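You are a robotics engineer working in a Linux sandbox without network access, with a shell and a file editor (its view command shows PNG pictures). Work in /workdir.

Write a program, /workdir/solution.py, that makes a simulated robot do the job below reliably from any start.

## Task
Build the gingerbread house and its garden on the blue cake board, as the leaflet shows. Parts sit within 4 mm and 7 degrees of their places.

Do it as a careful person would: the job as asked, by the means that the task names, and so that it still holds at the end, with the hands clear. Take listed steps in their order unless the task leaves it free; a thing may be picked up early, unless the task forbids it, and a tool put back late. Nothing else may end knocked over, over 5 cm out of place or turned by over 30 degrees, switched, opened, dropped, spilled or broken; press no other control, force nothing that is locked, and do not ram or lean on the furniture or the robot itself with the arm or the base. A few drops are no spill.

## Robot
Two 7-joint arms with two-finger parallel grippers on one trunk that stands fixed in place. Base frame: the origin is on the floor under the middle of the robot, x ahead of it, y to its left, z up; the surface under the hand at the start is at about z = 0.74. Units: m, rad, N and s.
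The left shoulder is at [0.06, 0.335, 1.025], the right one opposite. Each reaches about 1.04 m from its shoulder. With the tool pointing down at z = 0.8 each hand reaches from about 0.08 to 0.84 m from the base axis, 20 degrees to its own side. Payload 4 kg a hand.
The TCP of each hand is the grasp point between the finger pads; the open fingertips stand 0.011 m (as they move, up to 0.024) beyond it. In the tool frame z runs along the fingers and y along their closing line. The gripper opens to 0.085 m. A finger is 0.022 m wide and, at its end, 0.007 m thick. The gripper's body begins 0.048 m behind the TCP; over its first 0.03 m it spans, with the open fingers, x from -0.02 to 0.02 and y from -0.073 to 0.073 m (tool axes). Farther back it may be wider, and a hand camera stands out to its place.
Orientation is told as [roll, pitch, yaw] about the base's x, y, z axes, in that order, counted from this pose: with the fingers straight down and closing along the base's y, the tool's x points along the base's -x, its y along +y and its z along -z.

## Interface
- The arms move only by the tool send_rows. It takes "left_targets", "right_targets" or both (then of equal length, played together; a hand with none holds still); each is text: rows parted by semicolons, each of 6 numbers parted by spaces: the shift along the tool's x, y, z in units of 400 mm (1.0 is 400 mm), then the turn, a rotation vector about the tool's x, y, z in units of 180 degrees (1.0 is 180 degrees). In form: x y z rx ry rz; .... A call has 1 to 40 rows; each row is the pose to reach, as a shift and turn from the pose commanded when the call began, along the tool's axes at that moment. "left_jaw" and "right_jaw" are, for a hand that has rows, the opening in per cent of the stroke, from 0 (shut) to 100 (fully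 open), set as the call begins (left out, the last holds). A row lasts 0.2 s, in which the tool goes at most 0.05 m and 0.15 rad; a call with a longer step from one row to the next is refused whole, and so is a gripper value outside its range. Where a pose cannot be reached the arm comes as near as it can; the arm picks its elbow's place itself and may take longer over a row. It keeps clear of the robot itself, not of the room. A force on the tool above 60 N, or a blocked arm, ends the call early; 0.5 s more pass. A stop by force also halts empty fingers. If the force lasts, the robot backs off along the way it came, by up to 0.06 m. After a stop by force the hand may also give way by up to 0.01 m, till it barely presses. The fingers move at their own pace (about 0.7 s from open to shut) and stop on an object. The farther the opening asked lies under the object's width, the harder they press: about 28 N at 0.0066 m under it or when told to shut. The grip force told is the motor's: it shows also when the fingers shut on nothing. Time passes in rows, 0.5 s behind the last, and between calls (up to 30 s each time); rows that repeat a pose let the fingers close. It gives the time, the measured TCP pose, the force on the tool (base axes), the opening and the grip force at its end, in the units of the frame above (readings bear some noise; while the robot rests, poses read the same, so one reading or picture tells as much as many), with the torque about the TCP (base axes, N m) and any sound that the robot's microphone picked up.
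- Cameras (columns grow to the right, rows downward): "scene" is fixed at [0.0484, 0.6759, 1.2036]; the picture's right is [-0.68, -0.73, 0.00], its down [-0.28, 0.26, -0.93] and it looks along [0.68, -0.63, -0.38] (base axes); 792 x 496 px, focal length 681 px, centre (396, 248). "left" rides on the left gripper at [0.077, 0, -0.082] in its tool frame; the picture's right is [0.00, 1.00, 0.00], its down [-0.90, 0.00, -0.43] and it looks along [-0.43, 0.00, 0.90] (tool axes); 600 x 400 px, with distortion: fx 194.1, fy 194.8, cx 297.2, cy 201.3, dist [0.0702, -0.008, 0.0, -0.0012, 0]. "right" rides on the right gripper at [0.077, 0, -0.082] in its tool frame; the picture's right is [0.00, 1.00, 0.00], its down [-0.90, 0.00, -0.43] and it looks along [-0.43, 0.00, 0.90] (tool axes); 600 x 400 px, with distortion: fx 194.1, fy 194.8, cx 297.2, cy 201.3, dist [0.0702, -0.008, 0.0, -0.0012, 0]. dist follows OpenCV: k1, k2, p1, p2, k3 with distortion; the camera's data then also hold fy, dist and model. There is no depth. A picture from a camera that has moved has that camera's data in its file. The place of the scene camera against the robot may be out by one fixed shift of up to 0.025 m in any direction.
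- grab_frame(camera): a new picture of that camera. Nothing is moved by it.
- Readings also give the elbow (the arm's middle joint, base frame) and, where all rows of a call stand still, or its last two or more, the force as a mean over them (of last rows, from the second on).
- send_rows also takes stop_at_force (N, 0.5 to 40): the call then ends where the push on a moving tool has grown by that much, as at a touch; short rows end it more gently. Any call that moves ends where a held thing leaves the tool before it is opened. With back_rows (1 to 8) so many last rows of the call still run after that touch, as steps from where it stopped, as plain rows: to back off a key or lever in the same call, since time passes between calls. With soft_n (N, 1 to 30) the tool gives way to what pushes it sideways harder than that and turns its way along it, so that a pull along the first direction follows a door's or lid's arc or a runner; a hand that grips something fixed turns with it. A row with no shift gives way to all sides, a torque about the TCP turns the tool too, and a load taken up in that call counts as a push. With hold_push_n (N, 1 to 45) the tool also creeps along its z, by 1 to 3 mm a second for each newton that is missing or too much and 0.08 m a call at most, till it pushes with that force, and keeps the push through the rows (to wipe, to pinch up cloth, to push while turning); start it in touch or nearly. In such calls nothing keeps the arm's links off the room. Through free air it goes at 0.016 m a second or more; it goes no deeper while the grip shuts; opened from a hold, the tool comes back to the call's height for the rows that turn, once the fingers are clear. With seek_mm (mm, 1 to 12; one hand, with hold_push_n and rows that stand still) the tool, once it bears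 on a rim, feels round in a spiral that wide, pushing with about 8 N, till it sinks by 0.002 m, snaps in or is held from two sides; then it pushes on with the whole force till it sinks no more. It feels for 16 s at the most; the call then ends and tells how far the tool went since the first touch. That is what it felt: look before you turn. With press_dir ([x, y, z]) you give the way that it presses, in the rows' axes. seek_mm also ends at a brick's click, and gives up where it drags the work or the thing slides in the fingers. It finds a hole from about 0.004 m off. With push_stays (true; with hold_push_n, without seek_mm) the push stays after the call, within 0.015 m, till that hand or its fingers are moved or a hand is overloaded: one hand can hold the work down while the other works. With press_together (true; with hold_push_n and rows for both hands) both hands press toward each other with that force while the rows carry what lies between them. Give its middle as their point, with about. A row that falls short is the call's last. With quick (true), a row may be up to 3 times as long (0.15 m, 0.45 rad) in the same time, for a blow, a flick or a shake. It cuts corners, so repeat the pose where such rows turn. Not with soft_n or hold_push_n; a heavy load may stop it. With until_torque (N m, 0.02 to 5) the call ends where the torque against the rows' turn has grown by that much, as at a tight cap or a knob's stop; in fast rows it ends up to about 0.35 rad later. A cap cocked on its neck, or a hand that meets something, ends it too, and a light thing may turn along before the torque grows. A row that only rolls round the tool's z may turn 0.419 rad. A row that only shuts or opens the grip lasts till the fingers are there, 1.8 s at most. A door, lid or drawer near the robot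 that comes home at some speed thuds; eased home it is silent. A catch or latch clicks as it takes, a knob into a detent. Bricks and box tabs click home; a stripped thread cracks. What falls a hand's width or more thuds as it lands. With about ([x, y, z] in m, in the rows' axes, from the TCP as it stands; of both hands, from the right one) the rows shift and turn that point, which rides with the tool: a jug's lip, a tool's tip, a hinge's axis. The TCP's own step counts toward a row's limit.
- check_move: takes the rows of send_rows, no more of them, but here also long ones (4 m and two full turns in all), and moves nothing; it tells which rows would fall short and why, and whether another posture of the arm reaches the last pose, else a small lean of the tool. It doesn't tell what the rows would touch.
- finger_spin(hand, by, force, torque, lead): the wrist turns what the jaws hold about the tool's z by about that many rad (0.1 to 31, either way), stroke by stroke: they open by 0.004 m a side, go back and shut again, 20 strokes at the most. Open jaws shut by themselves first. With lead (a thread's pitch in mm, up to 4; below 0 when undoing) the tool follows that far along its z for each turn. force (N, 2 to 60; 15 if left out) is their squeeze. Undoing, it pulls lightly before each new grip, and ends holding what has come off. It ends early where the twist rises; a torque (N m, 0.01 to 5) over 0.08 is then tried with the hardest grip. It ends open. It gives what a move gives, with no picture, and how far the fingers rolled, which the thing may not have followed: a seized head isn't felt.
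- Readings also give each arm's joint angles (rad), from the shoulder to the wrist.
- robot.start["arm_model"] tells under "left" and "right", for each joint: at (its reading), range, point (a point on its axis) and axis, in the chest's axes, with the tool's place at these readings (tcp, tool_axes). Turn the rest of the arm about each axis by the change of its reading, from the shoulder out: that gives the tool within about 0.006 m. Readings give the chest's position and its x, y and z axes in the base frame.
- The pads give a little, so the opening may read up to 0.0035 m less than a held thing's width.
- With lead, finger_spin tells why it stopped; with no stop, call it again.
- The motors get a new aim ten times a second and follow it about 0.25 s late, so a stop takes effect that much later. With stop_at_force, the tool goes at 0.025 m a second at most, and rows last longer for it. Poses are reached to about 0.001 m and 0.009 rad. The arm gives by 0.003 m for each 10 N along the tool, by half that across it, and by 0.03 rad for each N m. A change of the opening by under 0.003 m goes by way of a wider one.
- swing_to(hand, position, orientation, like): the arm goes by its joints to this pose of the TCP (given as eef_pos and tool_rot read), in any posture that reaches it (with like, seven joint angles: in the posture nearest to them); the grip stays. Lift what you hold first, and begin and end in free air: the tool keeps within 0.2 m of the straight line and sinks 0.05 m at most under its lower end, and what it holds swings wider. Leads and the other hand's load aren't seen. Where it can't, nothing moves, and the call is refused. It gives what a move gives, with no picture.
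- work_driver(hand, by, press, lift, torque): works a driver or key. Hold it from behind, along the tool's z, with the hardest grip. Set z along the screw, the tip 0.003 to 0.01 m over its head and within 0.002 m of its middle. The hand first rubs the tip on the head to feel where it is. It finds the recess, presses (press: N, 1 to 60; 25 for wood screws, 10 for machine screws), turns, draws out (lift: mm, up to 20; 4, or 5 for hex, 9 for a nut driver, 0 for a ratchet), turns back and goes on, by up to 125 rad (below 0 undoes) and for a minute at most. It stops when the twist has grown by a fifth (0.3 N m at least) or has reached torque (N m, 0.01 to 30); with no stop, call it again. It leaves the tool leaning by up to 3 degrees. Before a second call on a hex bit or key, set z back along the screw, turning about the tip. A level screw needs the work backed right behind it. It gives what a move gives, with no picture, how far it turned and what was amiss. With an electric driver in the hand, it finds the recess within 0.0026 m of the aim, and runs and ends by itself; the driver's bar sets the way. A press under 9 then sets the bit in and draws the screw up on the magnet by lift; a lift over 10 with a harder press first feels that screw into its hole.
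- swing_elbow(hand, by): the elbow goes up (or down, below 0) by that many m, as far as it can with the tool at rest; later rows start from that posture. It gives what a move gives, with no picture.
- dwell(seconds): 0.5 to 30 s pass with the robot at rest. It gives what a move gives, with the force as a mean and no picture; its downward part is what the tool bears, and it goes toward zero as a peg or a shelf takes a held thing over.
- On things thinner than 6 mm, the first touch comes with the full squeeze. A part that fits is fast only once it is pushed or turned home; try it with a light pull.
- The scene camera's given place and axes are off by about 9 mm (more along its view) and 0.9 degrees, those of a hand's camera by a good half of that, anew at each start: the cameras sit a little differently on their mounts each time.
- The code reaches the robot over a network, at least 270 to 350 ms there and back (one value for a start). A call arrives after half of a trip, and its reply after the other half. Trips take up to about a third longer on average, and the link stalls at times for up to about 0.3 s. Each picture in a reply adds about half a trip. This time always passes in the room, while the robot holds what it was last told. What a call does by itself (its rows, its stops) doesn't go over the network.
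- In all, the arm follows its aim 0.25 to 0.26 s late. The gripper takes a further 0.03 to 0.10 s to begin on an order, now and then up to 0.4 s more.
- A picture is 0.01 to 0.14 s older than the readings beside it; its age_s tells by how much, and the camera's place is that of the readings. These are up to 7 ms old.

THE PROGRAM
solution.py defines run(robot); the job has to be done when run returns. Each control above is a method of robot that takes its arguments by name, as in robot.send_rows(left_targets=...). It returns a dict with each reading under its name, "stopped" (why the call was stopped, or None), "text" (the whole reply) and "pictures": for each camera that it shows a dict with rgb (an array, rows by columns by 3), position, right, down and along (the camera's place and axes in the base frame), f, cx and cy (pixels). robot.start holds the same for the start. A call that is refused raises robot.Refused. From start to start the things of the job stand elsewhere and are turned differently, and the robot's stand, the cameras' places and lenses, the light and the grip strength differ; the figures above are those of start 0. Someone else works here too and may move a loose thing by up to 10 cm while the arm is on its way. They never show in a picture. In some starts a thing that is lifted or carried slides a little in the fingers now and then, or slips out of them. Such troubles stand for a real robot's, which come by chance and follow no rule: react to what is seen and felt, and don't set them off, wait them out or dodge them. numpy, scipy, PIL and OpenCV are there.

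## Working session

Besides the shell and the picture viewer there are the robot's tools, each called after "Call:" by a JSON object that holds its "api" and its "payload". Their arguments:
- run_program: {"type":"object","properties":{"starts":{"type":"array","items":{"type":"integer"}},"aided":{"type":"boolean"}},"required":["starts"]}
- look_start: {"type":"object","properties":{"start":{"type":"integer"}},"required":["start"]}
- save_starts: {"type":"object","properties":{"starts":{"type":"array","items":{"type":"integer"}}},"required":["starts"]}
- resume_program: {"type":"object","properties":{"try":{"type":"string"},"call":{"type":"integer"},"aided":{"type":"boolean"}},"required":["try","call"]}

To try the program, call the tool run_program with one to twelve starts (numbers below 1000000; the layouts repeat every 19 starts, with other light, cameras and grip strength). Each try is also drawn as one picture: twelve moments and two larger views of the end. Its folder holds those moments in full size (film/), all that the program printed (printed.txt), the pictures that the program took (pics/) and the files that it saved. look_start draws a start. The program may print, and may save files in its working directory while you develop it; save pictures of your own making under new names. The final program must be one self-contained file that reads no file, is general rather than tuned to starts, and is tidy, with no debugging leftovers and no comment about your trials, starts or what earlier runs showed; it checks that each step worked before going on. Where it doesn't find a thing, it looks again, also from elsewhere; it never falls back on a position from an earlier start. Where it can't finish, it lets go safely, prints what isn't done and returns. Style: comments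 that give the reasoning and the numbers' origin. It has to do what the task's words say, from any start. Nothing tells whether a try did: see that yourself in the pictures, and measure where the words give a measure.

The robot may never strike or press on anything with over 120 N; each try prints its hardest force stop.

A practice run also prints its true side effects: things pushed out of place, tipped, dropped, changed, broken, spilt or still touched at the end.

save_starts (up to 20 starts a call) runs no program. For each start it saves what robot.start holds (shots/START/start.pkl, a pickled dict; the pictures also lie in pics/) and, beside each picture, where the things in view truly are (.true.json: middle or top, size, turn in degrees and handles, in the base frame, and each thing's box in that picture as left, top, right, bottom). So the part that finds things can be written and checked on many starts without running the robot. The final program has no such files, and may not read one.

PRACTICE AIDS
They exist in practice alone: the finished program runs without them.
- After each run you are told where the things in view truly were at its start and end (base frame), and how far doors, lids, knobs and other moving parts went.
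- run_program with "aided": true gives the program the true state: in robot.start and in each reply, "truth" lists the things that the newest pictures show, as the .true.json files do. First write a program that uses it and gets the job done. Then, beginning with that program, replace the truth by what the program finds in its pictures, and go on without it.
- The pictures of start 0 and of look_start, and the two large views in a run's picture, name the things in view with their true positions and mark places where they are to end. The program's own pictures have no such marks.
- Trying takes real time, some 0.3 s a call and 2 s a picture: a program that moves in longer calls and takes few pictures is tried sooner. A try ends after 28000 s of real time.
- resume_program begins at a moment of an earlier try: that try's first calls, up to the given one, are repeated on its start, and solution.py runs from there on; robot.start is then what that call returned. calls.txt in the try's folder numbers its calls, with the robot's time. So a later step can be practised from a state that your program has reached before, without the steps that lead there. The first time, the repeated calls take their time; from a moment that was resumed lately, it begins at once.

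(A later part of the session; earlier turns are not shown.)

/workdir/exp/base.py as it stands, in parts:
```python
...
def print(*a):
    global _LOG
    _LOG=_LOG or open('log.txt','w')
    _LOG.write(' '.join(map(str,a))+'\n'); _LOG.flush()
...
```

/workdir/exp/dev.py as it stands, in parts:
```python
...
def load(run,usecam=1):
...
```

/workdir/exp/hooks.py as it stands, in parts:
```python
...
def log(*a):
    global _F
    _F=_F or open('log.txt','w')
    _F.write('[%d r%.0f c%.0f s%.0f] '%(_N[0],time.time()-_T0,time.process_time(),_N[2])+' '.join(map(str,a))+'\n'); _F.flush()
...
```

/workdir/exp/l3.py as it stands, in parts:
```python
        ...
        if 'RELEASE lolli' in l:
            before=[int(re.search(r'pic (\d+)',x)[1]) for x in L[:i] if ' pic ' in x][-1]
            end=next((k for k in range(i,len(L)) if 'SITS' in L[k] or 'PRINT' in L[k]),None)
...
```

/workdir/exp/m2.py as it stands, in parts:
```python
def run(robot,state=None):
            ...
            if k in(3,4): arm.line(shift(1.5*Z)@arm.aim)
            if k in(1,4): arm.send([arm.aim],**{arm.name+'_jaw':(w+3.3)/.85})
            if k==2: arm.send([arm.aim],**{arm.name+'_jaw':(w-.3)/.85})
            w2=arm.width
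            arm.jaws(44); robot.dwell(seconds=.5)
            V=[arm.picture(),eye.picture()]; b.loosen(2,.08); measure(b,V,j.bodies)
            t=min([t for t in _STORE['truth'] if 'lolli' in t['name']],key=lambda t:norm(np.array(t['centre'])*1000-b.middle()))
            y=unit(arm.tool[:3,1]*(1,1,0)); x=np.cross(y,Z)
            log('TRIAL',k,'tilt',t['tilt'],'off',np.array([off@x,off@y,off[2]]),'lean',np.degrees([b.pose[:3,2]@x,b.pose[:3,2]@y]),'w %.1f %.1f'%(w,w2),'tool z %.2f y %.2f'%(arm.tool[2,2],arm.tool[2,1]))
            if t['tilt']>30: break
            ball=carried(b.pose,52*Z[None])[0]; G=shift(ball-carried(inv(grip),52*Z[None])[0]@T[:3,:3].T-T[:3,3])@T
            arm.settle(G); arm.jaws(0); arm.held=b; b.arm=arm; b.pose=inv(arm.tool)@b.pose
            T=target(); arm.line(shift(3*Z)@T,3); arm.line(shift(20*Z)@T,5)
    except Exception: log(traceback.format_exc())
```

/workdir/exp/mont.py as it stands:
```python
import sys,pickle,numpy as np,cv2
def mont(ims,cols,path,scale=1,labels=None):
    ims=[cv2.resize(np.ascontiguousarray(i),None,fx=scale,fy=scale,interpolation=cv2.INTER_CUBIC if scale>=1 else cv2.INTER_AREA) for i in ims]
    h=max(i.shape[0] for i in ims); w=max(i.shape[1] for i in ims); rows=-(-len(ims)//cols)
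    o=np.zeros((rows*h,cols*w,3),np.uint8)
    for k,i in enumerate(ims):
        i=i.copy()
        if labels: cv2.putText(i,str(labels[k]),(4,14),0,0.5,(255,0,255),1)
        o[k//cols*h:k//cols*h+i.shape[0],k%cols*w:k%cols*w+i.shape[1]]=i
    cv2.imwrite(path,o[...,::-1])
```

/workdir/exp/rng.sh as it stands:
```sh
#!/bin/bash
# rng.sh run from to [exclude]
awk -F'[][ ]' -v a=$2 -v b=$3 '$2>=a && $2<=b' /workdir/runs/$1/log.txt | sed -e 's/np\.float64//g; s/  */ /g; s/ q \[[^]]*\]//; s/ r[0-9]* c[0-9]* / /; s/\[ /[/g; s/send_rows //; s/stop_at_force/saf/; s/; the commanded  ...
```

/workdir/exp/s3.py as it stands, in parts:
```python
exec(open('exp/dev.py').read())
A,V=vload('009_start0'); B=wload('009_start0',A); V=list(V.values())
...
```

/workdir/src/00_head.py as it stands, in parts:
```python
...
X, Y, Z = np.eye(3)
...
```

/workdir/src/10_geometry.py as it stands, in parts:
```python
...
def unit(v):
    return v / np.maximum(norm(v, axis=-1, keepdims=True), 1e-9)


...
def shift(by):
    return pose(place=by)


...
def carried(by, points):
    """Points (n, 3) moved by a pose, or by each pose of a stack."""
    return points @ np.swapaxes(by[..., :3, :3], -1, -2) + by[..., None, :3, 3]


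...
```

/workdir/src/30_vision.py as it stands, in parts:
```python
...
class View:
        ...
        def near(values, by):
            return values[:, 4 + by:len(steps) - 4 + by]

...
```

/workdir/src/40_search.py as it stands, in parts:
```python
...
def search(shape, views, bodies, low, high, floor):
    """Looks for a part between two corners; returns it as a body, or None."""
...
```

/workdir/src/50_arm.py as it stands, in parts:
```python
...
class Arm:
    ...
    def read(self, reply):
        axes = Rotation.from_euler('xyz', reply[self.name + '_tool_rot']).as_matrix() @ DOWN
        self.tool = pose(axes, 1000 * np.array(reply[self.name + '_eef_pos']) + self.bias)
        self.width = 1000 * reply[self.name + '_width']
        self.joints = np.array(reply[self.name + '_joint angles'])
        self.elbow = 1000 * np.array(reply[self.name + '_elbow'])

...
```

```bash
cd /workdir && W=170 bash exp/rng.sh 021_start81 1195 1216 | cut -c1-170; echo; W=170 bash exp/rng.sh 021_start81 1292 1313 | cut -c1-170; sed -n '1,110p' src/60_grasps.py
```

```text
[1195 s2019] . left 8 [595.7 133.6 859.5] F [-0.4, -0.1, -0.9] w 0.0363 
[1196 s2019] pic 196 right
[1197 s2019] pic 197 left
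[1197 s2019] follow cake board True [196, 197] moved [0.2 0.6 -0.2 -0. 0. 0.1] [551. 0.74] (0.2s)
[1197 s2019] measure ball True [196, 197] moved [1.4 0.1 0. -0.2 1.8 0. ] blur 1.12 fit 150 0.89 credit 0.86 622 (0.3s)
[1197 s2019] measure lollipop True [196, 197] moved [0.7 -0.1 0. -0.5 2.5 -0. ] blur 1.05 fit 189 0.86 credit 0.90 658 (1.4s)
[1199 s2026] . right 8 [437.9 -43.7 978.8] F [0.3, 0.1, 0.1] w 0.0368 
[1201 s2029] . right 5 [488.3 -117.4 978.7] F [0.5, 0.3, -0.2] w 0.0368 
[1203 s2031] . right 3 [526.1 -204.2 980.7] F [0.4, 0.2, 0.1] w 0.0368 
[1205 s2033] . right 5 [512.8 -386. 978.7] F [0.0, -0.2, -0.5] w 0.0368 
[1207 s2037] . right 11 [400.8 -601.1 980.6] F [-0.2, 0.3, 0.0] w 0.0368 
[1209 s2040] . left 6 [587.9 183.5 846.1] F [0.2, -0.8, 0.9] w 0.0363 
[1211 s2043] . left 8 [574.5 255.4 825.9] F [0.4, 0.0, -0.5] w 0.0363 
[1212 s2043] pic 198 left
[1212 s2043] measure ball True [196, 197, 198] moved [-0. 0. -0.3 -0.2 0. 0.1] blur 1.17 fit 222 0.92 credit 0.92 1280 (0.6s)
[1212 s2043] measure lollipop True [196, 197, 198] moved [-1.1 -1.8 -0.2 -2.3 1.3 -0.3] blur 0.74 fit 282 0.88 credit 1.00 1303 (2.3s)
[1214 s2049] . left 6 [547.2 80.2 863.2] F [0.1, 0.3, 1.5] w 0.0363 
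[1215 s2049] pic 199 left
[1215 s2049] measure ball True [196, 197, 198, 199] moved [-0. 0.1 -0.4 -0.3 0.1 0.2] blur 1.14 fit 296 0.89 credit 0.92 2029 (1.0s)
[1215 s2049] measure lollipop True [196, 197, 198, 199] moved [-1. -1.7 -0.3 -2.3 1.3 -0.1] blur 0.60 fit 368 0.86 credit 0.98 2086 (3.0s)
[1215 s2049] PRINT Trouble: the lollipop does not sit.
[1215 s2049] RECOUNT [606. 146. 785.]

[1292 s2181] . left 1 {'left_jaw': 42.35} [603.9 145.1 816.2] F [-0.7, -0.2, 0.1] w 0.0365 
[1293 s2183] . left 8 [595.5 134.7 859.4] F [0.1, 0.6, 0.1] w 0.0365 
[1294 s2183] pic 212 right
[1295 s2183] pic 213 left
[1295 s2183] follow cake board True [212, 213] moved [0.3 -0. -0.2 -0. 0. -0.1] [595. 0.74] (0.2s)
[1295 s2183] audit [212, 213] [('forked tree half', 0.11, 109)]
[1295 s2183] measure ball True [212, 213] moved [2. 1.8 0.3 -2.3 2.6 0.1] blur 1.12 fit 148 0.95 credit 0.88 612 (0.4s)
[1295 s2183] measure lollipop True [212, 213] moved [-1.1 -0.9 0.7 -5.4 6.2 0.2] blur 0.94 fit 184 0.96 credit 0.93 656 (1.5s)
[1297 s2190] . right 7 [452.7 -9. 979.3] F [0.8, 0.2, -0.6] w 0.0368 
[1299 s2192] . right 4 [471.2 -87.8 979.1] F [0.2, -1.1, 0.0] w 0.0368 
[1301 s2194] . right 3 [517.6 -151.8 981.8] F [0.6, -0.7, -0.1] w 0.0368 
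[1303 s2196] . right 2 [535.6 -216. 980.5] F [0.2, -0.6, 0.8] w 0.0368 
[1305 s2198] . right 5 [507.1 -404.8 978.1] F [0.2, 0.2, -0.2] w 0.0368 
[1307 s2202] . right 10 [397.5 -597.7 981.8] F [0.2, 0.1, -0.2] w 0.0368 
[1309 s2205] . left 8 [576.3 162. 852.4] F [0.9, -0.7, 0.3] w 0.0365 
[1311 s2208] . left 10 [550.9 200.5 844.6] F [0.5, 0.0, -0.1] w 0.0365 
[1312 s2208] pic 214 left
[1312 s2208] measure ball True [212, 213, 214] moved [0.1 0.2 -0.3 -0.5 0.2 -0.1] blur 1.17 fit 218 0.99 credit 0.93 1052 (0.6s)
[1312 s2208] measure lollipop True [212, 213, 214] moved [-0.2 -0.2 -0.3 -1. 0.5 0. ] blur 0.69 fit 270 0.95 credit 1.04 1086 (1.8s)
[1312 s2208] PRINT Trouble: the lollipop does not sit.
[1312 s2208] RECOUNT [608. 148. 785.]

# -------------------------------------------------------------------------------------- grasps

BACK = 45       # a hand comes to a grasp, and leaves it, from this far behind


def backed(tool, shares=1):
    return tool @ shift(-BACK * np.multiply.outer(shares, Z))


def opening(width):
    """How far the fingers open to take or leave a thing: 4.5 mm or more on each side, where they can."""
    return min(4 * np.ceil((width + 9) / 4), 85)


def pinch(shape, tips, rough=False):
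    """What shutting does with the fingertips' middle at these poses: the tool's poses, the widths and the costs.

    A rough grasp may have the part by corners and edges that friction alone keeps from turning.
    """
    patches = shape.patches(2.5, icing=False)
    step = 2.5 if rough else np.inf
    corners = shape.solids[0].corners(step) if rough or shape in (FORKED, POINTED) else np.zeros((0, 3))
    normals = np.vstack([patches['normal'], 0 * corners])
    points = np.vstack([patches['at'], corners]).astype(np.float32)
    x, y, z = np.moveaxis(carried(inv(tips).astype(np.float32), points), -1, 0)
    under = (abs(x) < 9.5) & (z > -36) & (z < -.5)      # the pads, 22 by 37.5 mm, less a margin
    around = (abs(x) < 12.5) & (z < 1.2)
    ends, wider, middles, radii, square = [], [], [], [], []
    for side in (1, -1):
        end = np.where(under, side * y, -99).max(1)
        touch = under & (side * y > end[:, None] - .6)
        on_corner = touch[:, len(patches['at']):].sum(1) > 1        # the tip of a tree's tier lies flat on a pad
        touch = touch / np.maximum(touch.sum(1, keepdims=True), 1)
        middle = np.c_[dot(touch, x), dot(touch, z)]
        ends.append(end)
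        wider.append(np.where(around, side * y, -99).max(1) - end)
        middles.append(middle)
        radii.append(np.sqrt(np.maximum(dot(touch, x * x + z * z) - dot(middle, middle), 0)))
        square.append(np.maximum(side * dot(unit(touch @ normals), tips[:, :3, 1]), .96 * on_corner))
    width, middle = np.sum(ends, 0), np.mean(middles, 0)
    askew = np.maximum(norm(middles[0] - middles[1], axis=1) - np.sum(radii, 0) - 1.5, 0) / np.maximum(width, 1)
    # The two contacts must face each other, within 26 degrees of square, and nothing may reach the links or the body.
    facing = (askew < .4) & (np.max(wider, 0) < 1.3) if rough else (askew == 0) & (np.min(square, 0) > .9)
    too_deep = ((abs(x) < 24) & (z < -35) | (z < -70)).any(1)
    holds = facing & (width > 5) & (width < 80.5) & (np.sum(wider, 0) < 3) & ~too_deep
    centre = carried(inv(tips), np.average(patches['at'], 0, patches['area'])[None])[:, 0, ::2]
    cost = (5 / (np.min(radii, 0) + 2) + (10 * askew if rough else 20 * (1 - np.min(square, 0))) + np.sum(wider, 0) / 2
            + norm(middle - centre, axis=1) / 40 + width / 70
            + abs(middle[:, 0]) / 6 + 1.5 * ramp(middle[:, 1], -7, -2) + ramp(middle[:, 1], -16, -30))
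    width = np.clip(width, 0, 85)
    tools = tips @ shift(np.c_[0 * width, (ends[0] - ends[1]) / 2, -fingertip(width)])
    return tools[holds], width[holds], cost[holds]


def pinches(shape, tips, rough=False):
    """The same for many poses, a few hundred at a time to spare memory."""
    return map(np.concatenate, zip(*[pinch(shape, part, rough) for part in np.array_split(tips, len(tips) // 200 + 1)]))


@lru_cache(None)
def grasps(shape):
    """All grasps of a shape: the tool's poses in its frame, the widths, and costs that are 0 for the surest.

    Each bit of the surface is tried under a pad, from all round and at several depths.
    """
    patches = shape.patches(6.5, icing=False)
    at, normal = patches['at'], patches['normal']
    faces, others = normal[:, 1] > .999, abs(normal[:, 1]) < .999
    lines = [(at[faces], normal[faces], [12 * Z]), (at[others], normal[others], [2.7 * Z, 7 * Z, 13 * Z])]
    if shape in (DOOR, WINDOW):     # a gable that lies flat has no parallel edges near enough; foot and slope serve
        foot = others & (at[:, 2] < 1)
        lines += [(at[foot], carried(spin(angle, Y), normal[foot]), [2.7 * Z]) for angle in (-22.5, 22.5)]
    if shape in (FORKED, POINTED):
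        lines.append((np.outer((25, 46, 67), Z), X[None], [2.7 * Z, 7 * Z, 13 * Z]))
    if shape is ROOF:               # the knob is short, so a leaning hand takes it with a corner of its pads
        lines.append((shape.solids[1].b, spin(np.arange(0, 180, 15), Y)[:, :3, 0],
                      [(x, 0, z) for x in (-5, 0, 5) for z in (3, 4.5, 6)]))
    tips = []
    for k, (places, normals, offsets) in enumerate(lines):
        # The tool's y lies along the normal; its turns about that begin square to a plate. Far places
        # leave little choice of lean, so on the faces the turns from above are twice as fine.
        closing = frame(normals, np.where(abs(normals[:, 1:2]) > .99, Z, Y), places) @ spin(90, X)
        turned = (closing[:, None] @ spin(np.arange(0, 360, 15 if k else 7.5), Y)).reshape(-1, 4, 4)
        turned = turned if k else turned[(np.arange(len(turned)) % 2 == 0) | (turned[:, 2, 2] < -.7)]
        tips += [turned @ shift(offset) for offset in offsets]
    tools, widths, costs = pinches(shape, np.concatenate(tips))
    # The two sides of a grasp find it twice.
    closing = tools[:, :3, 1] * np.sign(tools[:, :3, 1] @ (1, .7, .3))[:, None]
    kept = np.unique(np.c_[tools[:, :3, 3], 20 * tools[:, :3, 2], 20 * closing].round(), axis=0, return_index=True)[1]
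    return (np.concatenate([tools[kept], tools[kept] @ spin(180)]), np.tile(widths[kept], 2),
            np.tile(costs[kept] - costs.min(), 2))


def rough_grasps(shape, at, arms, count=20000):
    """Grasps of a part that lies askew or hemmed in, tried at random from above with the fingers about level."""
    skin = carried(at, shape.skin)
    leans = spin(RANDOM.normal(0, 8, count), X) @ spin(RANDOM.normal(0, 22, count), Y)
    turns = spin(RANDOM.uniform(0, 360, count)) @ leans @ frame(-Z, X)
    # The pads' lowest corner comes to a random height, and to lie beside a random bit of the part.
    places = RANDOM.choice(skin, count) + RANDOM.normal(0, 3, (count, 3))
    places[:, 2] = RANDOM.uniform(skin[:, 2].min() - 2, skin[:, 2].max() - 2, count) + 11 * abs(turns[:, 2, 0])
    tips = shift(places) @ turns
    able = np.min([arm.strain(tips @ shift(-20 * Z)) for arm in arms], 0) < np.inf
    return tuple(pinches(shape, inv(at) @ tips[able], rough=True))


def leaving(at, way=Z):
    """The poses that a part passes through as it leaves this one."""
    return shift(np.outer(np.arange(2, 120, 2.), way)) @ at
```

```bash
cd /workdir && export OMP_NUM_THREADS=1 OPENBLAS_NUM_THREADS=1; W=170 bash exp/rng.sh 021_start81 1280 1293 | cut -c1-170; cat > exp/lolstat.py <<'E'
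exec(open('exp/dev.py').read())
import re
rows=[]
for d in sorted(glob.glob('runs/01[568]_*')+glob.glob('runs/02[1-9]_*')):
    if not os.path.exists(d+'/log.txt'): continue
    L=open(d+'/log.txt').read().split('\n')
    for i,l in enumerate(L):
        m=re.search(r'RELEASE lollipop (\d+\.\d+) \[([^\]]*)\]',l)
        if not m or float(m[1])>1.2: continue
        e=np.array(m[2].split(),float)
        j=next(k for k in range(i,len(L)) if re.search('SITS|PRINT|END',L[k])); ok='SITS' in L[j]
        pos=lambda s:np.array(re.search(r'\[([-\d\. ]+)\] q',s)[1].split(),float)
        mv=[x for x in L[max(i-40,0):i] if 'send_rows' in x]; hand=mv[-1].split('send_rows ')[1].split()[0]; mv=[x for x in mv if 'send_rows '+hand in x]
        af=[x for x in L[i:i+6] if 'send_rows' in x]
        n=int(re.search(r'pic (\d+)',[x for x in L[i:j] if ' pic ' in x][0])[1]); p=pickle.load(open(d+'/v%03d.pkl'%n,'rb')); T=p['tools'][hand]
        B=p['bodies'][0][1]; near=lambda q:min([b[1] for b in q['bodies'] if b[0]=='lollipop' and not b[2]],key=lambda a:norm(a[:3,3]-T[:3,3]))
        at0=near(p)
        try: n2=int(re.search(r'pic (\d+)',[x for x in L[j:] if ' pic ' in x][0])[1]); at1=near(pickle.load(open(d+'/v%03d.pkl'%n2,'rb')))
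        except Exception: continue
        y=unit(T[:3,1]*(1,1,0)); x=np.cross(y,-Z); H=np.array([x,y])
        Fz=eval(re.search(r'F (\[[^\]]*\])',mv[-2])[1])[2]; Fz2=eval(re.search(r'F (\[[^\]]*\])',mv[-1])[1])[2]
        w=[float(re.search(r' w (\S+)',s)[1])*1000 for s in (mv[-1],af[0])]
        rows.append((ok,d[5:],hand[0],'tilt',(H@at0[:3,2]*57.3).round(1),'end',(H@(at1[:3,3]+52*at1[:3,2]-at0[:3,3]-52*at0[:3,2])).round(1),'zlean',(H@T[:3,2]*57.3).round(),'yz %.0f'%(T[2,1]*57.3),'lift %.1f'%(pos(mv[-1])-pos(mv[-2]))[2],'stop' if 'force on' in mv[-2] else '----','F',Fz,Fz2,'z',e[2],'w %.1f %.1f'%tuple(w),'ball',carried(inv(T@shift(45*Z))@at0,52*Z[None])[0].round(),'dr',(H@(pos(af[0])-pos(mv[-1]))).round(1)))
for r in sorted(rows,key=lambda r:r[0]): print(int(r[0]),*[str(x).replace('  ',' ').replace('  ',' ') for x in r[1:]])
E
python exp/lolstat.py | sed 's/_start/_/' | cut -c1-190
```

```text
[1280 s2157] . right 10 [457.9 30.2 846.4] F [0.1, 0.8, -0.1] w 0.0368 
[1281 s2157] pic 209 right
[1281 s2157] measure ball True [207, 208, 209] moved [-0. 0.2 -0.7 0.2 -0.7 -0.2] blur 3.02 fit 116 0.55 credit 0.89 879 (1.6s)
[1281 s2157] measure lollipop True [207, 208, 209] moved [1.5 -1.7 -0.2 -1.6 -2. -0.4] blur 0.73 fit 219 0.37 credit 0.89 956 (3.7s)
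[1281 s2157] follow cake board True [207, 208, 209] moved [1.2 -0. 0. -0. 0. -0.1] [851. 0.78] (0.3s)
[1282 s2165] . left 1 [603.6 144. 857.1] F [-0.5, -0.5, -0.5] w 0.0227 
[1283 s2166] . left 1 [604.6 144.6 856.5] F [-0.2, 0.1, -0.7] w 0.0227 
[1284 s2167] . left 1 [604.1 145.4 856.7] F [0.5, -0.4, -0.2] w 0.0227 
[1285 s2169] . left 7 {'saf': 7} [603.9 145.5 830.8] F [0.1, 0.2, -0.4] w 0.0227 
[1286 s2171] . left 6 {'saf': 7} [604.3 144.5 818.9] F [0.6, 0.0, -0.5] w 0.0227 
[1287 s2173] . left 5 {'saf': 4} [603.8 145. 815.1] F [0.4, 0.0, 2.1] w 0.0227 
[1288 s2173] pic 210 right
[1289 s2173] pic 211 left
[1289 s2173] follow cake board True [210, 211] moved [-0.3 0.1 -0.1 -0. -0. 0.1] [516. 0.72] (0.2s)
[1289 s2173] measure ball True [210, 211] moved [0.2 -0.3 0.7 0.2 -0.1 -0. ] blur 3.29 fit 70 0.51 credit 0.85 850 (1.4s)
[1289 s2173] measure lollipop True [210, 211] moved [0.2 -0.3 0.7 0.3 -0.1 -0. ] blur 1.69 fit 101 0.50 credit 0.88 916 (2.6s)
[1290 s2178] . left 1 [603.6 145. 815.5] F [0.5, 0.5, 0.6] w 0.0227 
[1290 s2178] RELEASE lollipop 0.26 [0.3 -0.6 0.3 0.4 -0.2 -0.3]
[1291 s2180] . left 1 {'left_jaw': 30.59} [603.9 145.1 816.3] F [-0.2, -0.2, -0.6] w 0.0261 
[1292 s2181] . left 1 {'left_jaw': 42.35} [603.9 145.1 816.2] F [-0.7, -0.2, 0.1] w 0.0365 
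[1293 s2183] . left 8 [595.5 134.7 859.4] F [0.1, 0.6, 0.1] w 0.0365 
0 015_10 r tilt [-0.4 0.2] end [5.1 0.1] zlean [-49. -4.] yz -8 lift 0.0 ---- F 2.5 -1.7 z 0.1 w 23.2 26.2 ball [ 0. -1. 19.] dr [-0.1 0.1]
0 015_40 l tilt [ 0.9 -0.2] end [-1.2 6.8] zlean [-6. 50.] yz 50 lift 1.0 ---- F 0.1 -0.1 z -0.2 w 22.3 26.1 ball [ 0. 1. 24.] dr [0. 0.]
0 015_40 l tilt [-0.5 -0.8] end [-3.5 -5.4] zlean [15. 12.] yz 12 lift -0.1 ---- F 1.8 2.5 z 0.1 w 23.3 26.4 ball [ 1. 1. 16.] dr [-0.1 0.1]
0 016_15 r tilt [-0.2 -0.4] end [0.4 5.8] zlean [49. 4.] yz 8 lift 0.7 stop F 1.1 0.0 z 0.2 w 24.0 27.3 ball [-4. -0. 23.] dr [0.3 0. ]
0 016_15 r tilt [-0.2 -1.1] end [-6.8 -0.2] zlean [55. 1.] yz 5 lift 1.1 ---- F -0.4 -0.4 z 1.5 w 23.8 27.3 ball [-1. -1. 20.] dr [0. 0.]
0 016_18 l tilt [-0.5 0.2] end [-2.6 2.2] zlean [55. 2.] yz 8 lift 1.0 ---- F 0.4 0.4 z 0.4 w 23.7 27.3 ball [ 1. 0. 22.] dr [ 0.4 -0. ]
0 016_19 l tilt [ 1.3 -1.4] end [ 3.2 -5.6] zlean [-49. -4.] yz -7 lift 0.5 ---- F -0.3 -1.0 z 0.9 w 23.3 27.0 ball [ 1. -1. 24.] dr [0.1 0.4]
0 016_35 r tilt [0.3 1.2] end [1. 4.7] zlean [-45. 25.] yz 41 lift 0.2 ---- F 1.1 -0.3 z 0.0 w 23.6 26.9 ball [ 3. -1. 20.] dr [0.1 0.2]
0 016_9 r tilt [-0.7 -0.5] end [-2.3 6.5] zlean [34. 8.] yz 11 lift 0.0 ---- F 2.4 1.0 z -0.0 w 23.0 26.6 ball [-0. -1. 22.] dr [ 0.1 -0. ]
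0 016_9 l tilt [ 0.7 -0.6] end [-6.4 2.1] zlean [-8. 11.] yz 11 lift -0.1 ---- F 2.4 1.1 z -0.3 w 23.3 26.9 ball [ 0. 1. 17.] dr [ 0. -0.1]
0 016_9 l tilt [-5.7 1.5] end [-2. 3.2] zlean [7. 8.] yz 8 lift 0.6 ---- F -0.1 0.2 z -0.6 w 23.4 26.8 ball [-1. -0. 19.] dr [0. 0.]
0 016_9 l tilt [ 1.5 -0.5] end [ 3.7 -2.4] zlean [54. 1.] yz 3 lift 1.7 ---- F 1.7 -0.3 z 1.1 w 23.8 27.6 ball [ 0. 0. 21.] dr [-0. 0.1]
0 016_9 l tilt [-1.5 -0.8] end [ 4.1 -2.1] zlean [ 4. -17.] yz -17 lift -0.1 ---- F 1.7 0.8 z -0.4 w 22.5 25.8 ball [-1. -0. 18.] dr [-0. 0.1]
0 018_39 l tilt [ 0.1 -0.5] end [-6.8 0.1] zlean [-52. 13.] yz 31 lift 0.3 ---- F 1.8 -1.2 z -0.1 w 23.3 26.8 ball [ 2. -1. 21.] dr [-0.1 -0. ]
0 018_42 r tilt [1. 2.] end [-1.2 5.6] zlean [42. 28.] yz 41 lift 1.0 stop F 0.3 -0.4 z 1.6 w 23.6 26.3 ball [ 1. -0. 22.] dr [0.3 0.4]
0 018_42 r tilt [-0.8 -0. ] end [-1.9 5. ] zlean [-10. 4.] yz 4 lift 1.8 stop F 0.0 0.0 z 1.9 w 23.2 26.7 ball [-1. 0. 19.] dr [0. 0.]
0 018_42 l tilt [-2.7 4.6] end [-2.9 -2.6] zlean [10. -5.] yz -5 lift 2.0 stop F 0.9 -0.6 z 2.5 w 23.1 26.5 ball [ 2. 0. 13.] dr [0. 0.]
0 018_44 r tilt [-1.5 0.2] end [-0.9 4.6] zlean [55. 1.] yz 4 lift 0.0 ---- F -0.6 -0.2 z 0.3 w 23.5 26.9 ball [-1. -0. 22.] dr [0. 0.]
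0 018_44 l tilt [1.9 0.6] end [ 0.4 -6.3] zlean [ 4. -12.] yz -12 lift 0.0 ---- F 3.4 0.5 z -0.2 w 23.0 26.4 ball [ 0. 1. 12.] dr [-0.3 -0.1]
0 018_44 l tilt [-2.7 -3. ] end [ 0.5 -5.8] zlean [ 7. -14.] yz -14 lift 1.4 ---- F 2.1 0.1 z 1.8 w 22.8 26.4 ball [ 1. 0. 16.] dr [0. 0.]
0 018_45 r tilt [1.6 0.5] end [-2. -6.7] zlean [ 12. -14.] yz -14 lift 2.4 stop F 1.6 0.9 z 3.4 w 22.6 26.3 ball [-0. 0. 16.] dr [0. 0.]
0 018_59 l tilt [ 0.3 -0.2] end [ 0. -6.2] zlean [-21. -41.] yz -44 lift 0.5 ---- F -0.2 -0.1 z -0.1 w 23.2 26.8 ball [ 1. -1. 22.] dr [-0.4 -0.2]
0 021_78 l tilt [0.3 1.5] end [-1.1 6.8] zlean [-3. 50.] yz 50 lift 0.5 ---- F 0.6 -0.5 z -0.2 w 22.5 26.4 ball [ 1. 0. 22.] dr [0.1 0.1]
0 021_78 r tilt [-1.2 -1.1] end [ 0.1 -5.5] zlean [-32. -37.] yz -45 lift 0.0 ---- F 1.7 -0.2 z 0.2 w 23.3 26.7 ball [ 1. 0. 23.] dr [ 0.1 -0.2]
0 021_81 l tilt [-1.2 2. ] end [ 7.2 -0.2] zlean [ 52. -15.] yz -36 lift 0.0 ---- F 2.1 2.5 z -0.8 w 23.5 27.2 ball [-0. -1. 22.] dr [0. 0.]
0 021_81 l tilt [0. 0.9] end [-6.3 1.2] zlean [-6. 13.] yz 13 lift 0.2 ---- F 2.2 1.0 z -0.6 w 22.7 25.4 ball [-0. 0. 18.] dr [0.1 0. ]
0 021_81 l tilt [1.8 1. ] end [ 2.7 -2.5] zlean [-11. -13.] yz -14 lift 0.0 ---- F 0.5 0.6 z 0.6 w 22.7 26.3 ball [-0. 1. 12.] dr [-0.8 0. ]
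0 021_81 l tilt [-0.1 0.4] end [ 2. -6.4] zlean [-11. -13.] yz -13 lift 0.4 ---- F 2.1 0.6 z 0.3 w 22.7 26.1 ball [-0. 1. 12.] dr [-0. -0.3]
0 021_81 l tilt [1.9 0.3] end [-7.7 -1.6] zlean [-5. 13.] yz 13 lift 0.1 ---- F 2.1 1.4 z -0.2 w 22.8 26.2 ball [ 1. 1. 12.] dr [0.1 0. ]
0 021_91 l tilt [ 0.2 -1.1] end [3. 2.6] zlean [48. 2.] yz 3 lift 2.2 stop F -0.1 0.1 z 1.9 w 23.5 27.4 ball [ 2. -0. 21.] dr [0. 0.4]
0 021_91 l tilt [-1. -0.2] end [-6.5 0.2] zlean [-1. 2.] yz 2 lift 0.0 ---- F 2.9 0.5 z -0.1 w 23.2 26.4 ball [-1. -1. 8.] dr [0.3 0.4]
1 015_10 r tilt [-0.7 0.1] end [0.5 1.5] zlean [37. 36.] yz 48 lift 0.0 ---- F 1.5 1.7 z -0.3 w 22.6 25.6 ball [-1. 0. 24.] dr [0. 0.]
1 015_10 l tilt [0.3 0.5] end [-0.4 -0.3] zlean [-0. 7.] yz 7 lift 0.0 ---- F 2.2 1.5 z 0.1 w 23.4 27.2 ball [ 0. 0. 10.] dr [-0.1 0. ]
1 015_11 l tilt [ 2. -0.6] end [-1.2 0. ] zlean [-46. -27.] yz -44 lift 0.0 ---- F 2.1 2.1 z -1.3 w 23.4 27.1 ball [-1. 1. 21.] dr [0. 0.]
1 015_11 l tilt [-1.2 1.1] end [-0.2 -2. ] zlean [-8. 14.] yz 14 lift 0.0 ---- F 2.0 -0.5 z 0.1 w 22.6 26.5 ball [-0. 4. 11.] dr [-0. -1.6]
1 015_14 r tilt [ 0.7 -0.1] end [0.6 1. ] zlean [50. 15.] yz 31 lift 0.1 ---- F 3.1 1.9 z 0.9 w 23.1 25.7 ball [ 1. -1. 23.] dr [-0.5 0.5]
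1 015_14 l tilt [-1.6 -0.8] end [-0.6 -0. ] zlean [53. -2.] yz -5 lift 0.0 ---- F 1.9 1.1 z -0.0 w 23.7 27.2 ball [ 1. 0. 22.] dr [0. 0.]
1 015_40 l tilt [-1.2 1.1] end [ 0.1 -0.3] zlean [15. -0.] yz -0 lift 1.1 ---- F 1.7 0.3 z 2.0 w 23.6 26.4 ball [-0. -1. 10.] dr [0.1 0. ]
1 015_40 r tilt [3.5 0.2] end [-0.1 0.7] zlean [-31. -37.] yz -44 lift 0.0 ---- F 0.5 1.2 z -0.6 w 23.4 27.5 ball [ 1. 0. 23.] dr [0.3 0.3]
1 015_55 l tilt [4.6 0.4] end [ 0.1 -0.2] zlean [-37. 32.] yz 41 lift 0.0 ---- F 1.3 2.4 z 0.2 w 23.5 27.0 ball [-0. 2. 22.] dr [-0.1 -0.1]
1 015_55 r tilt [-0.4 -0.9] end [-0.8 0. ] zlean [54. -2.] yz -6 lift 0.0 ---- F 3.1 1.9 z 0.3 w 23.2 27.0 ball [ 1. -2. 20.] dr [-0.1 0.1]
1 015_8 r tilt [-0.9 -0.6] end [-0.3 0.4] zlean [ 0. -7.] yz -7 lift 0.6 ---- F 1.6 -0.4 z -0.4 w 23.1 26.2 ball [-1. 1. 12.] dr [ 0.2 -0.3]
1 015_8 r tilt [-0.2 0.5] end [-0.1 -0.3] zlean [57. 3.] yz 20 lift 0.1 ---- F 2.2 0.9 z 0.1 w 22.4 26.1 ball [ 0. 0. 23.] dr [-0.1 0.1]
1 016_12 r tilt [-0.4 0.7] end [-0.7 -0.4] zlean [55. -2.] yz -6 lift 0.0 ---- F 2.0 0.7 z -0.2 w 23.8 26.6 ball [-1. 0. 23.] dr [-0.4 0.2]
1 016_12 r tilt [-6.9 -0.3] end [-0. -0.] zlean [17. -1.] yz -2 lift 0.0 ---- F 2.7 1.1 z 1.1 w 22.6 26.2 ball [ 0. -0. 11.] dr [-0.1 -0.2]
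1 016_15 r tilt [0.7 0.3] end [-0.8 -0.2] zlean [-16. 7.] yz 7 lift 0.0 ---- F 3.4 1.4 z 1.0 w 23.2 26.7 ball [ 1. -0. 10.] dr [ 0. -0.1]
1 016_15 l tilt [ 1.1 -1.6] end [-0.8 -0.6] zlean [11. -5.] yz -5 lift 0.2 ---- F 2.8 1.1 z 0.5 w 23.0 27.1 ball [-0. 2. 17.] dr [-0.1 -0.1]
1 016_18 r tilt [ 0. -0.8] end [-0.2 -0.1] zlean [55. 1.] yz 4 lift 0.0 ---- F 1.5 0.8 z -0.0 w 23.6 26.9 ball [-0. -1. 21.] dr [ 0.3 -0.1]
1 016_18 r tilt [2.5 0.1] end [-1.1 2.3] zlean [-13. 22.] yz 23 lift 2.4 stop F 0.3 -0.5 z 3.1 w 22.3 25.3 ball [ 1. -2. 12.] dr [-0.8 0.8]
1 016_19 r tilt [0.4 0.5] end [-0.3 0.2] zlean [ 40. -29.] yz -41 lift -0.1 ---- F 3.7 1.2 z -0.5 w 23.9 27.3 ball [ 0. -1. 22.] dr [0. 0.]
1 016_19 l tilt [1.1 0.3] end [-1.1 0.2] zlean [0. 9.] yz 9 lift 0.0 ---- F 1.6 0.6 z -0.4 w 23.1 25.9 ball [-1. 0. 11.] dr [ 0. -0.1]
1 016_22 l tilt [-0.1 0. ] end [-0. -0.3] zlean [-3. 23.] yz 23 lift 0.0 ---- F 2.2 0.3 z -0.2 w 22.4 25.4 ball [-1. 1. 16.] dr [-0.1 -0. ]
1 016_22 r tilt [ 6.2 -1. ] end [-0.1 0.2] zlean [43. 19.] yz 28 lift 0.9 stop F -0.5 -1.0 z 1.8 w 22.8 26.2 ball [-1. -1. 23.] dr [0. 0.1]
1 016_35 l tilt [0.4 1.3] end [ 0.1 -0.6] zlean [-1. 46.] yz 46 lift 0.0 ---- F 1.6 -0.3 z -0.8 w 22.8 25.4 ball [-0. 2. 22.] dr [ 0.1 -0.1]
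1 016_35 l tilt [-1.8 1.1] end [ 0.2 -0.4] zlean [ 9. 19.] yz 19 lift 0.0 ---- F 1.9 0.7 z -0.2 w 22.5 25.6 ball [-1. 1. 11.] dr [0. 0.]
1 016_9 l tilt [ 1.5 -0.6] end [-1.6 0.2] zlean [ 9. -9.] yz -9 lift 0.0 ---- F 1.5 1.4 z 2.1 w 22.9 26.7 ball [ 2. -1. 9.] dr [0. 0.]
1 016_9 l tilt [ 4.2 -0.5] end [-1.2 -0.5] zlean [-5. 16.] yz 16 lift 0.3 ---- F 1.7 1.3 z 0.3 w 22.5 25.6 ball [ 0. 1. 17.] dr [0. 0.]
1 018_33 r tilt [-1.3 -3.2] end [1.2 2.6] zlean [51. 15.] yz 32 lift 0.7 ---- F 0.4 -0.5 z 1.6 w 23.1 26.7 ball [ 0. -0. 24.] dr [ 0.1 -0. ]
1 018_33 r tilt [1.4 0.4] end [-0.4 -0.4] zlean [ 42. -29.] yz -43 lift -0.1 ---- F 3.0 2.1 z 0.1 w 23.1 26.1 ball [ 1. -0. 20.] dr [-0.1 0. ]
1 018_39 l tilt [-1.2 0.9] end [ 0.3 -0.1] zlean [16. -8.] yz -8 lift 0.0 ---- F 3.3 1.2 z 0.6 w 23.5 27.0 ball [-0. 1. 17.] dr [-0. -0.1]
1 018_39 r tilt [-1.1 -0.7] end [-0.2 -0.7] zlean [53. 6.] yz 15 lift 0.1 ---- F 2.2 2.1 z -0.1 w 22.7 25.6 ball [ 2. 0. 22.] dr [0.1 0. ]
1 018_42 r tilt [-0.9 -3. ] end [0.7 0.4] zlean [51. -8.] yz -17 lift 2.4 stop F 0.5 -0.3 z 1.4 w 22.2 25.7 ball [-2. -1. 22.] dr [0. 0.]
1 018_44 l tilt [-1.2 3. ] end [ 0.4 -0. ] zlean [ 7. -13.] yz -13 lift 1.1 ---- F 0.0 0.8 z -0.2 w 22.9 26.2 ball [-0. -2. 13.] dr [0.6 1.1]
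1 018_44 l tilt [ 0.2 -0.9] end [-0.1 0.6] zlean [-49. -6.] yz -11 lift 0.0 ---- F 2.3 1.0 z -1.1 w 23.2 26.8 ball [ 2. 1. 21.] dr [0. 0.]
1 018_45 r tilt [ 0.2 -0.2] end [-0.4 0.3] zlean [23. 43.] yz 48 lift 0.0 ---- F 3.8 1.4 z 1.1 w 23.2 26.8 ball [-2. 0. 20.] dr [-0.1 -0. ]
1 018_45 l tilt [3.1 0. ] end [-0.3 -0.2] zlean [-8. 16.] yz 16 lift 0.4 ---- F 1.7 -0.8 z 0.9 w 22.9 26.0 ball [ 0. 0. 11.] dr [0.1 0. ]
1 018_51 r tilt [0.5 0.3] end [ 0.2 -0.7] zlean [48. 2.] yz 4 lift 0.1 ---- F 2.9 0.5 z -0.3 w 23.6 27.1 ball [-1. -0. 20.] dr [0.1 0. ]
1 018_51 r tilt [0. 0.7] end [-0.4 0.2] zlean [-49. 3.] yz 5 lift 0.0 ---- F 2.5 1.2 z -0.3 w 23.5 26.8 ball [ 1. -1. 21.] dr [-0. -0.1]
1 018_59 l tilt [-3. 1.1] end [-0.4 -0.2] zlean [18. 21.] yz 22 lift 0.0 ---- F 1.4 1.1 z -0.1 w 21.9 25.5 ball [ 1. -1. 12.] dr [-0.1 -0. ]
1 018_59 l tilt [ 1.2 -0.4] end [-0.3 -0.1] zlean [ 4. -50.] yz -50 lift 0.0 ---- F 3.3 0.6 z -1.1 w 22.3 25.2 ball [ 1. -2. 25.] dr [0.1 0.5]
1 021_76 l tilt [ 1.1 -0.8] end [0.7 0.5] zlean [-49. -4.] yz -7 lift 1.3 ---- F -0.3 -0.1 z 1.5 w 23.9 26.8 ball [-0. 1. 22.] dr [0. 0.]
1 021_76 r tilt [ 2.2 -1.8] end [-0.5 0.3] zlean [ 53. -12.] yz -29 lift 0.0 ---- F 3.0 0.7 z -1.3 w 22.9 27.1 ball [-1. -0. 23.] dr [-0. 0.1]
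1 021_78 l tilt [ 0.1 -3.5] end [-0.3 -0.5] zlean [16. 15.] yz 16 lift 0.2 ---- F 0.5 -1.5 z 1.4 w 22.8 25.8 ball [-2. 1. 13.] dr [ 0.9 -0.8]
1 021_78 r tilt [ 0.6 -0.9] end [-0.2 -0.3] zlean [-15. -6.] yz -6 lift 0.0 ---- F 3.5 2.2 z 0.7 w 23.4 27.1 ball [ 0. -0. 16.] dr [0.2 0.1]
1 021_81 l tilt [0.7 0.1] end [-0.4 0.2] zlean [2. 0.] yz 0 lift 0.1 ---- F 2.4 -1.3 z -0.0 w 23.2 26.8 ball [0. 1. 8.] dr [ 0.4 -0.3]
1 021_81 r tilt [ 0.8 -0.1] end [0.5 1.2] zlean [49. -2.] yz -4 lift 1.2 stop F 1.6 0.0 z 0.5 w 23.7 27.3 ball [-1. -0. 23.] dr [-0.1 0. ]
1 021_84 r tilt [ 0.1 -1.8] end [-0.3 1. ] zlean [55. -1.] yz -4 lift 0.0 ---- F 2.2 1.0 z -1.0 w 22.6 26.0 ball [ 0. -2. 22.] dr [-0.5 0. ]
1 021_84 r tilt [-0.3 1. ] end [ 0.7 -0.3] zlean [57. 3.] yz 19 lift 0.1 ---- F 2.3 1.1 z 0.9 w 22.0 26.0 ball [ 1. -0. 21.] dr [-0.1 0.2]
1 021_86 l tilt [0.8 0.7] end [2.2 0.2] zlean [-51. -15.] yz -33 lift 0.6 ---- F 1.6 0.1 z -0.1 w 23.0 26.7 ball [ 0. -0. 24.] dr [-0.2 0.1]
1 021_86 r tilt [-4.3 1.6] end [ 0.3 -0.2] zlean [57. -4.] yz -27 lift 0.1 ---- F 2.2 1.0 z 0.9 w 22.4 25.7 ball [ 0. -0. 23.] dr [0. 0.]
1 021_87 l tilt [-0.6 0. ] end [ 0.4 -0. ] zlean [-50. 14.] yz 28 lift 1.1 stop F 0.2 -0.1 z 1.0 w 23.0 26.5 ball [ 1. 1. 21.] dr [0. 0.1]
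1 021_87 l tilt [-0.7 0.6] end [ 0.6 -0.1] zlean [-8. 13.] yz 13 lift 0.0 ---- F 1.7 1.3 z -0.4 w 23.1 26.8 ball [-0. 0. 18.] dr [0. 0.]
1 021_91 r tilt [-0.8 -0.1] end [0.6 0.7] zlean [ 47. -10.] yz -18 lift 0.0 ---- F 2.7 0.7 z -0.4 w 22.4 25.7 ball [-1. 0. 21.] dr [-0.1 -0.1]
1 021_91 l tilt [-4.2 -0.5] end [-0.1 0.1] zlean [-1. 0.] yz 0 lift 1.0 stop F 1.2 -0.3 z 0.6 w 22.4 26.2 ball [ 1. -0. 6.] dr [-0. 0.1]
1 021_93 r tilt [-1. -0.9] end [ 1.2 -0. ] zlean [49. -3.] yz -7 lift 0.2 ---- F 0.9 0.2 z 0.2 w 23.1 26.8 ball [-2. -0. 21.] dr [1.2 0.7]
1 021_93 r tilt [-0.6 0.1] end [-0.3 -0.5] zlean [-2. 31.] yz 31 lift 0.0 ---- F 0.8 0.6 z 0.1 w 23.4 26.4 ball [-0. 1. 17.] dr [0.1 0.1]
```

```bash
cd /workdir && W=170 bash exp/rng.sh 021_start81 660 724 | grep -v -E '^\S+ \S+ \. (left|right) [0-9]+ \[.*w 0.0[0-9]* $' | cut -c1-190; grep -E 'search forked' runs/021_start81/log.txt | cut -c1-170; echo; W=170 bash exp/rng.sh 021_start93 1515 1560 | grep -v -E '^\S+ \S+ \. (left|right) [0-9]+ \[' | cut -c1-170 | head -40; echo; grep -E 'measure .* False|search ' runs/021_start{78,86}/log.txt | awk -F'[][ ]' '$2>200' | sed -E 's/ r[0-9]+ c[0-9]+//; s/ +/ /g' | cut -c9-190
```

```text
[668 s1133] pic 111 right
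[668 s1133] measure forked tree half True [110, 111] moved [0.1 -0.6 0.5 0. -0.5 0.3] blur 0.79 fit 180 0.81 credit 0.89 1555 (0.7s)
[683 s1153] pic 112 right
[683 s1153] measure forked tree half True [110, 111, 112] moved [0.3 -0.5 0.1 -0.2 -0.5 0.3] blur 0.65 fit 265 0.79 credit 0.82 2286 (0.5s)
[683 s1153] follow cake board True [110, 111, 112] moved [0.2 0. -0.8 0. -0. -0. ] [951. 0.84] (0.2s)
[687 s1161] . left 7 {'saf': 7} [669.4 162.5 814.4] F [0.1, -0.1, 0.3] w 0.0067 
[688 s1163] . left 3 {'saf': 7} [670.5 161.7 809.2] F [1.0, 0.1, 0.3] w 0.0067 
[689 s1164] . left 5 {'saf': 4} [670.7 161.5 806.7] F [-1.1, 0.4, 3.6] w 0.0067 
[690 s1164] pic 113 right
[691 s1164] pic 114 left
[691 s1164] follow cake board True [113, 114] moved [-0.3 -0. 0. 0. -0. 0. ] [527. 0.83] (0.3s)
[691 s1164] measure forked tree half True [113, 114] moved [0.6 -0.3 -1.7 0.2 0.2 1. ] blur 1.38 fit 122 0.68 credit 0.81 1677 (0.7s)
[691 s1164] RELEASE forked tree half 0.32 [-0.3 -0.4 -1.2 -0. 0.1 0.9]
[692 s1168] . left 1 {'left_jaw': 23.53} [670.4 162.1 804.6] F [-0.8, 0.3, 0.0] w 0.0203 
[694 s1170] pic 115 right
[695 s1170] pic 116 left
[695 s1170] follow cake board True [115, 116] moved [0. -0.1 -0.1 -0. 0. -0. ] [568. 0.86] (0.3s)
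[695 s1170] measure forked tree half True [115, 116] moved [-1. 0.1 0.8 -0.3 -0.3 -0.5] blur 0.88 fit 182 0.84 credit 0.80 1953 (0.4s)
[695 s1170] put SITS forked tree half 0.37 [-1.3 -0.3 -0.4 -0.3 -0.2 0.3] (7.2s)
[714 s1196] pic 117 left
[714 s1196] measure forked tree half False [117] moved [0. 0. -0. -0. 0. -0.] blur 6.33 fit 109 0.17 credit 0.32 2806 (0.5s)
[719 s1203] pic 118 left
[719 s1203] measure forked tree half False [117, 118] moved [0. 0. -0. -0. 0. -0.] blur 6.33 fit 245 0.09 credit 0.26 6532 (0.9s)
[722 s1208] pic 119 left
[722 s1208] measure forked tree half False [117, 118, 119] moved [0. 0. -0. -0. 0. -0.] blur 6.33 fit 402 0.16 credit 0.27 9759 (1.4s)
[722 s1208] PRINT Trouble: the forked tree half is not seen where it should be.
[722 s1208] RECOUNT [446. 465. 767.]
[345 r1084 c160 s544] search forked tree half None (0.1s)
[345 r1084 c160 s544] search forked tree half None (0.2s)
[372 r1172 c179 s590] search forked tree half None (0.5s)
[372 r1173 c180 s590] search forked tree half None (1.8s)
[393 r1277 c204 s645] search forked tree half None (0.7s)
[393 r1280 c207 s645] search forked tree half None (2.3s)
[425 r1402 c231 s718] search forked tree half None (0.8s)
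[425 r1404 c234 s718] search forked tree half None (2.7s)
[456 r1513 c260 s779] search forked tree half [450.1 435.5 778.2] z[-0.13  0.93 -0.34] x[-0.09  0.33  0.94] (3.3s)
[737 r2153 c327 s1228] search forked tree half [442.5 456.8 748.6] z[-0.  0.  1.] x[ 0.35 -0.94  0.  ] (0.8s)

[1516 s2456] . left 1 {'left_jaw': 0.0} [613.6 -283.1 789.7] F [-0.4, 1.2, -0.1] w 0.0072 
[1516 s2456] take got 7.2 (1.8s)
[1517 s2458] PUT left fence [90. -80. 0.]
[1524 s2469] pic 217 left
[1533 s2483] pic 218 right
[1533 s2483] measure fence True [217, 218] moved [-0.1 0.2 0.8 0. -0.7 0. ] blur 0.70 fit 147 0.74 credit 0.90 3888 (0.8s)
[1536 s2488] pic 219 right
[1536 s2488] measure fence True [217, 218, 219] moved [0.2 0.2 0.9 0.1 -1.2 -0.3] blur 0.58 fit 250 0.80 credit 0.88 5438 (0.6s)
[1536 s2488] audit [217, 218, 219] [('door gable', -1.0, 210)]
[1536 s2488] PRINT Trouble: the door gable is no longer where it was.
[1537 s2491] . left 1 {'left_jaw': 0.0} [774.6 206.4 829.4] F [-0.6, 1.4, -0.4] w 0.0068 
[1537 s2491] RECOUNT [714. 101. 801.]
[1540 s2494] pic 220 right
[1548 s2507] pic 221 right
[1553 s2514] pic 222 right
[1553 s2514] follow cake board True [221, 222, 220] moved [0. 0.2 0.7 0. 0.1 0. ] [754. 0.82] (0.4s)
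[1553 s2514] follow rack True [222, 221] moved [0.6 -0.3 0.1 -0. -0. 0.1] [127. 0.94] (0.1s)
[1553 s2514] measure wall True [221, 220, 222] moved [0.3 -0.5 0.6 0.2 -0. 0.3] blur 1.61 fit 64 0.73 credit 0.92 254 (0.5s)
[1553 s2514] measure window gable True [220, 222, 221] moved [-1.7 -0.9 0.1 0.1 0.6 -0.1] blur 0.94 fit 128 0.84 credit 0.86 671 (0.5s)
[1553 s2514] measure forked tree half True [220, 222] moved [-0.3 0.2 -0.1 -0.1 -0.4 -0.5] blur 1.66 fit 87 0.43 credit 0.79 155 (1.2s)
[1553 s2514] measure forked tree half True [222, 220, 221] moved [-0.2 1.2 0.1 0.3 -0.4 0.5] blur 1.05 fit 163 0.67 credit 0.66 359 (0.5s)
[1553 s2514] measure pointed tree half True [220, 222] moved [0.2 -0.4 -0.6 -0.7 0. -0.8] blur 1.07 fit 249 0.65 credit 0.79 809 (0.4s)
[1553 s2514] measure pointed tree half True [222, 220] moved [0.4 -0.2 -0.5 -0.1 0.1 0.1] blur 1.12 fit 185 0.64 credit 0.74 544 (1.1s)
[1553 s2514] measure gate True [221, 222, 220] moved [0.7 -0.3 -0.5 -0.8 -0.6 0.5] blur 1.11 fit 80 0.88 credit 0.80 696 (0.5s)
[1553 s2514] measure fence True [221, 222, 220] moved [-0. -0.1 -0. -0.6 0.8 0.2] blur 0.80 fit 203 0.77 credit 0.73 1478 (0.5s)
[1553 s2514] measure roof panel True [221, 220, 222] moved [0.9 -0.8 -0.6 -0.2 -0.1 0.2] blur 0.54 fit 546 0.88 credit 0.80 2177 (0.6s)
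[1553 s2514] measure ball True [221, 222, 220] moved [-0. 0.2 -0.1 -0.1 -0. 0. ] blur 0.85 fit 206 0.79 credit 0.97 522 (0.5s)
[1553 s2514] measure lollipop True [221, 222, 220] moved [-0.2 0.7 -0.2 0.4 0.2 0. ] blur 0.97 fit 248 0.77 credit 1.03 539 (2.0s)
[1553 s2514] measure roof panel True [222, 220, 221] moved [-1.2 0.7 0.1 0.1 0.1 -0.8] blur 0.54 fit 597 0.94 credit 0.87 4846 (0.6s)
[1553 s2514] measure ball True [222, 220, 221] moved [0.6 1.5 -0.1 -0.6 0.2 0. ] blur 0.89 fit 204 1.00 credit 0.96 646 (0.5s)
[1553 s2514] measure lollipop True [222, 220, 221] moved [0.6 0.9 -0.2 -1.3 0.3 0. ] blur 0.91 fit 248 0.95 credit 0.99 683 (2.0s)
[1553 s2514] recount done (13.3s)
[1553 s2514] PUT left fence [90. -80. 0.]
[1556 s2530] pic 223 left

_start78/log.txt:[1074 s1759] measure ball False [176, 177, 178] moved [-0. -0. 0. -0. -0. -0.] blur 6.44 fit 114 0.32 credit 0.92 710 (1.6s)
_start86/log.txt:[769 s1214] measure pointed tree half False [129, 127, 128] moved [ 0. -0. 0. 0. 0. -0.] blur 2.59 fit 248 0.36 credit 0.26 371 (1.3s)
_start86/log.txt:[769 s1214] search pointed tree half None (0.1s)
_start86/log.txt:[769 s1214] search pointed tree half None (0.1s)
```

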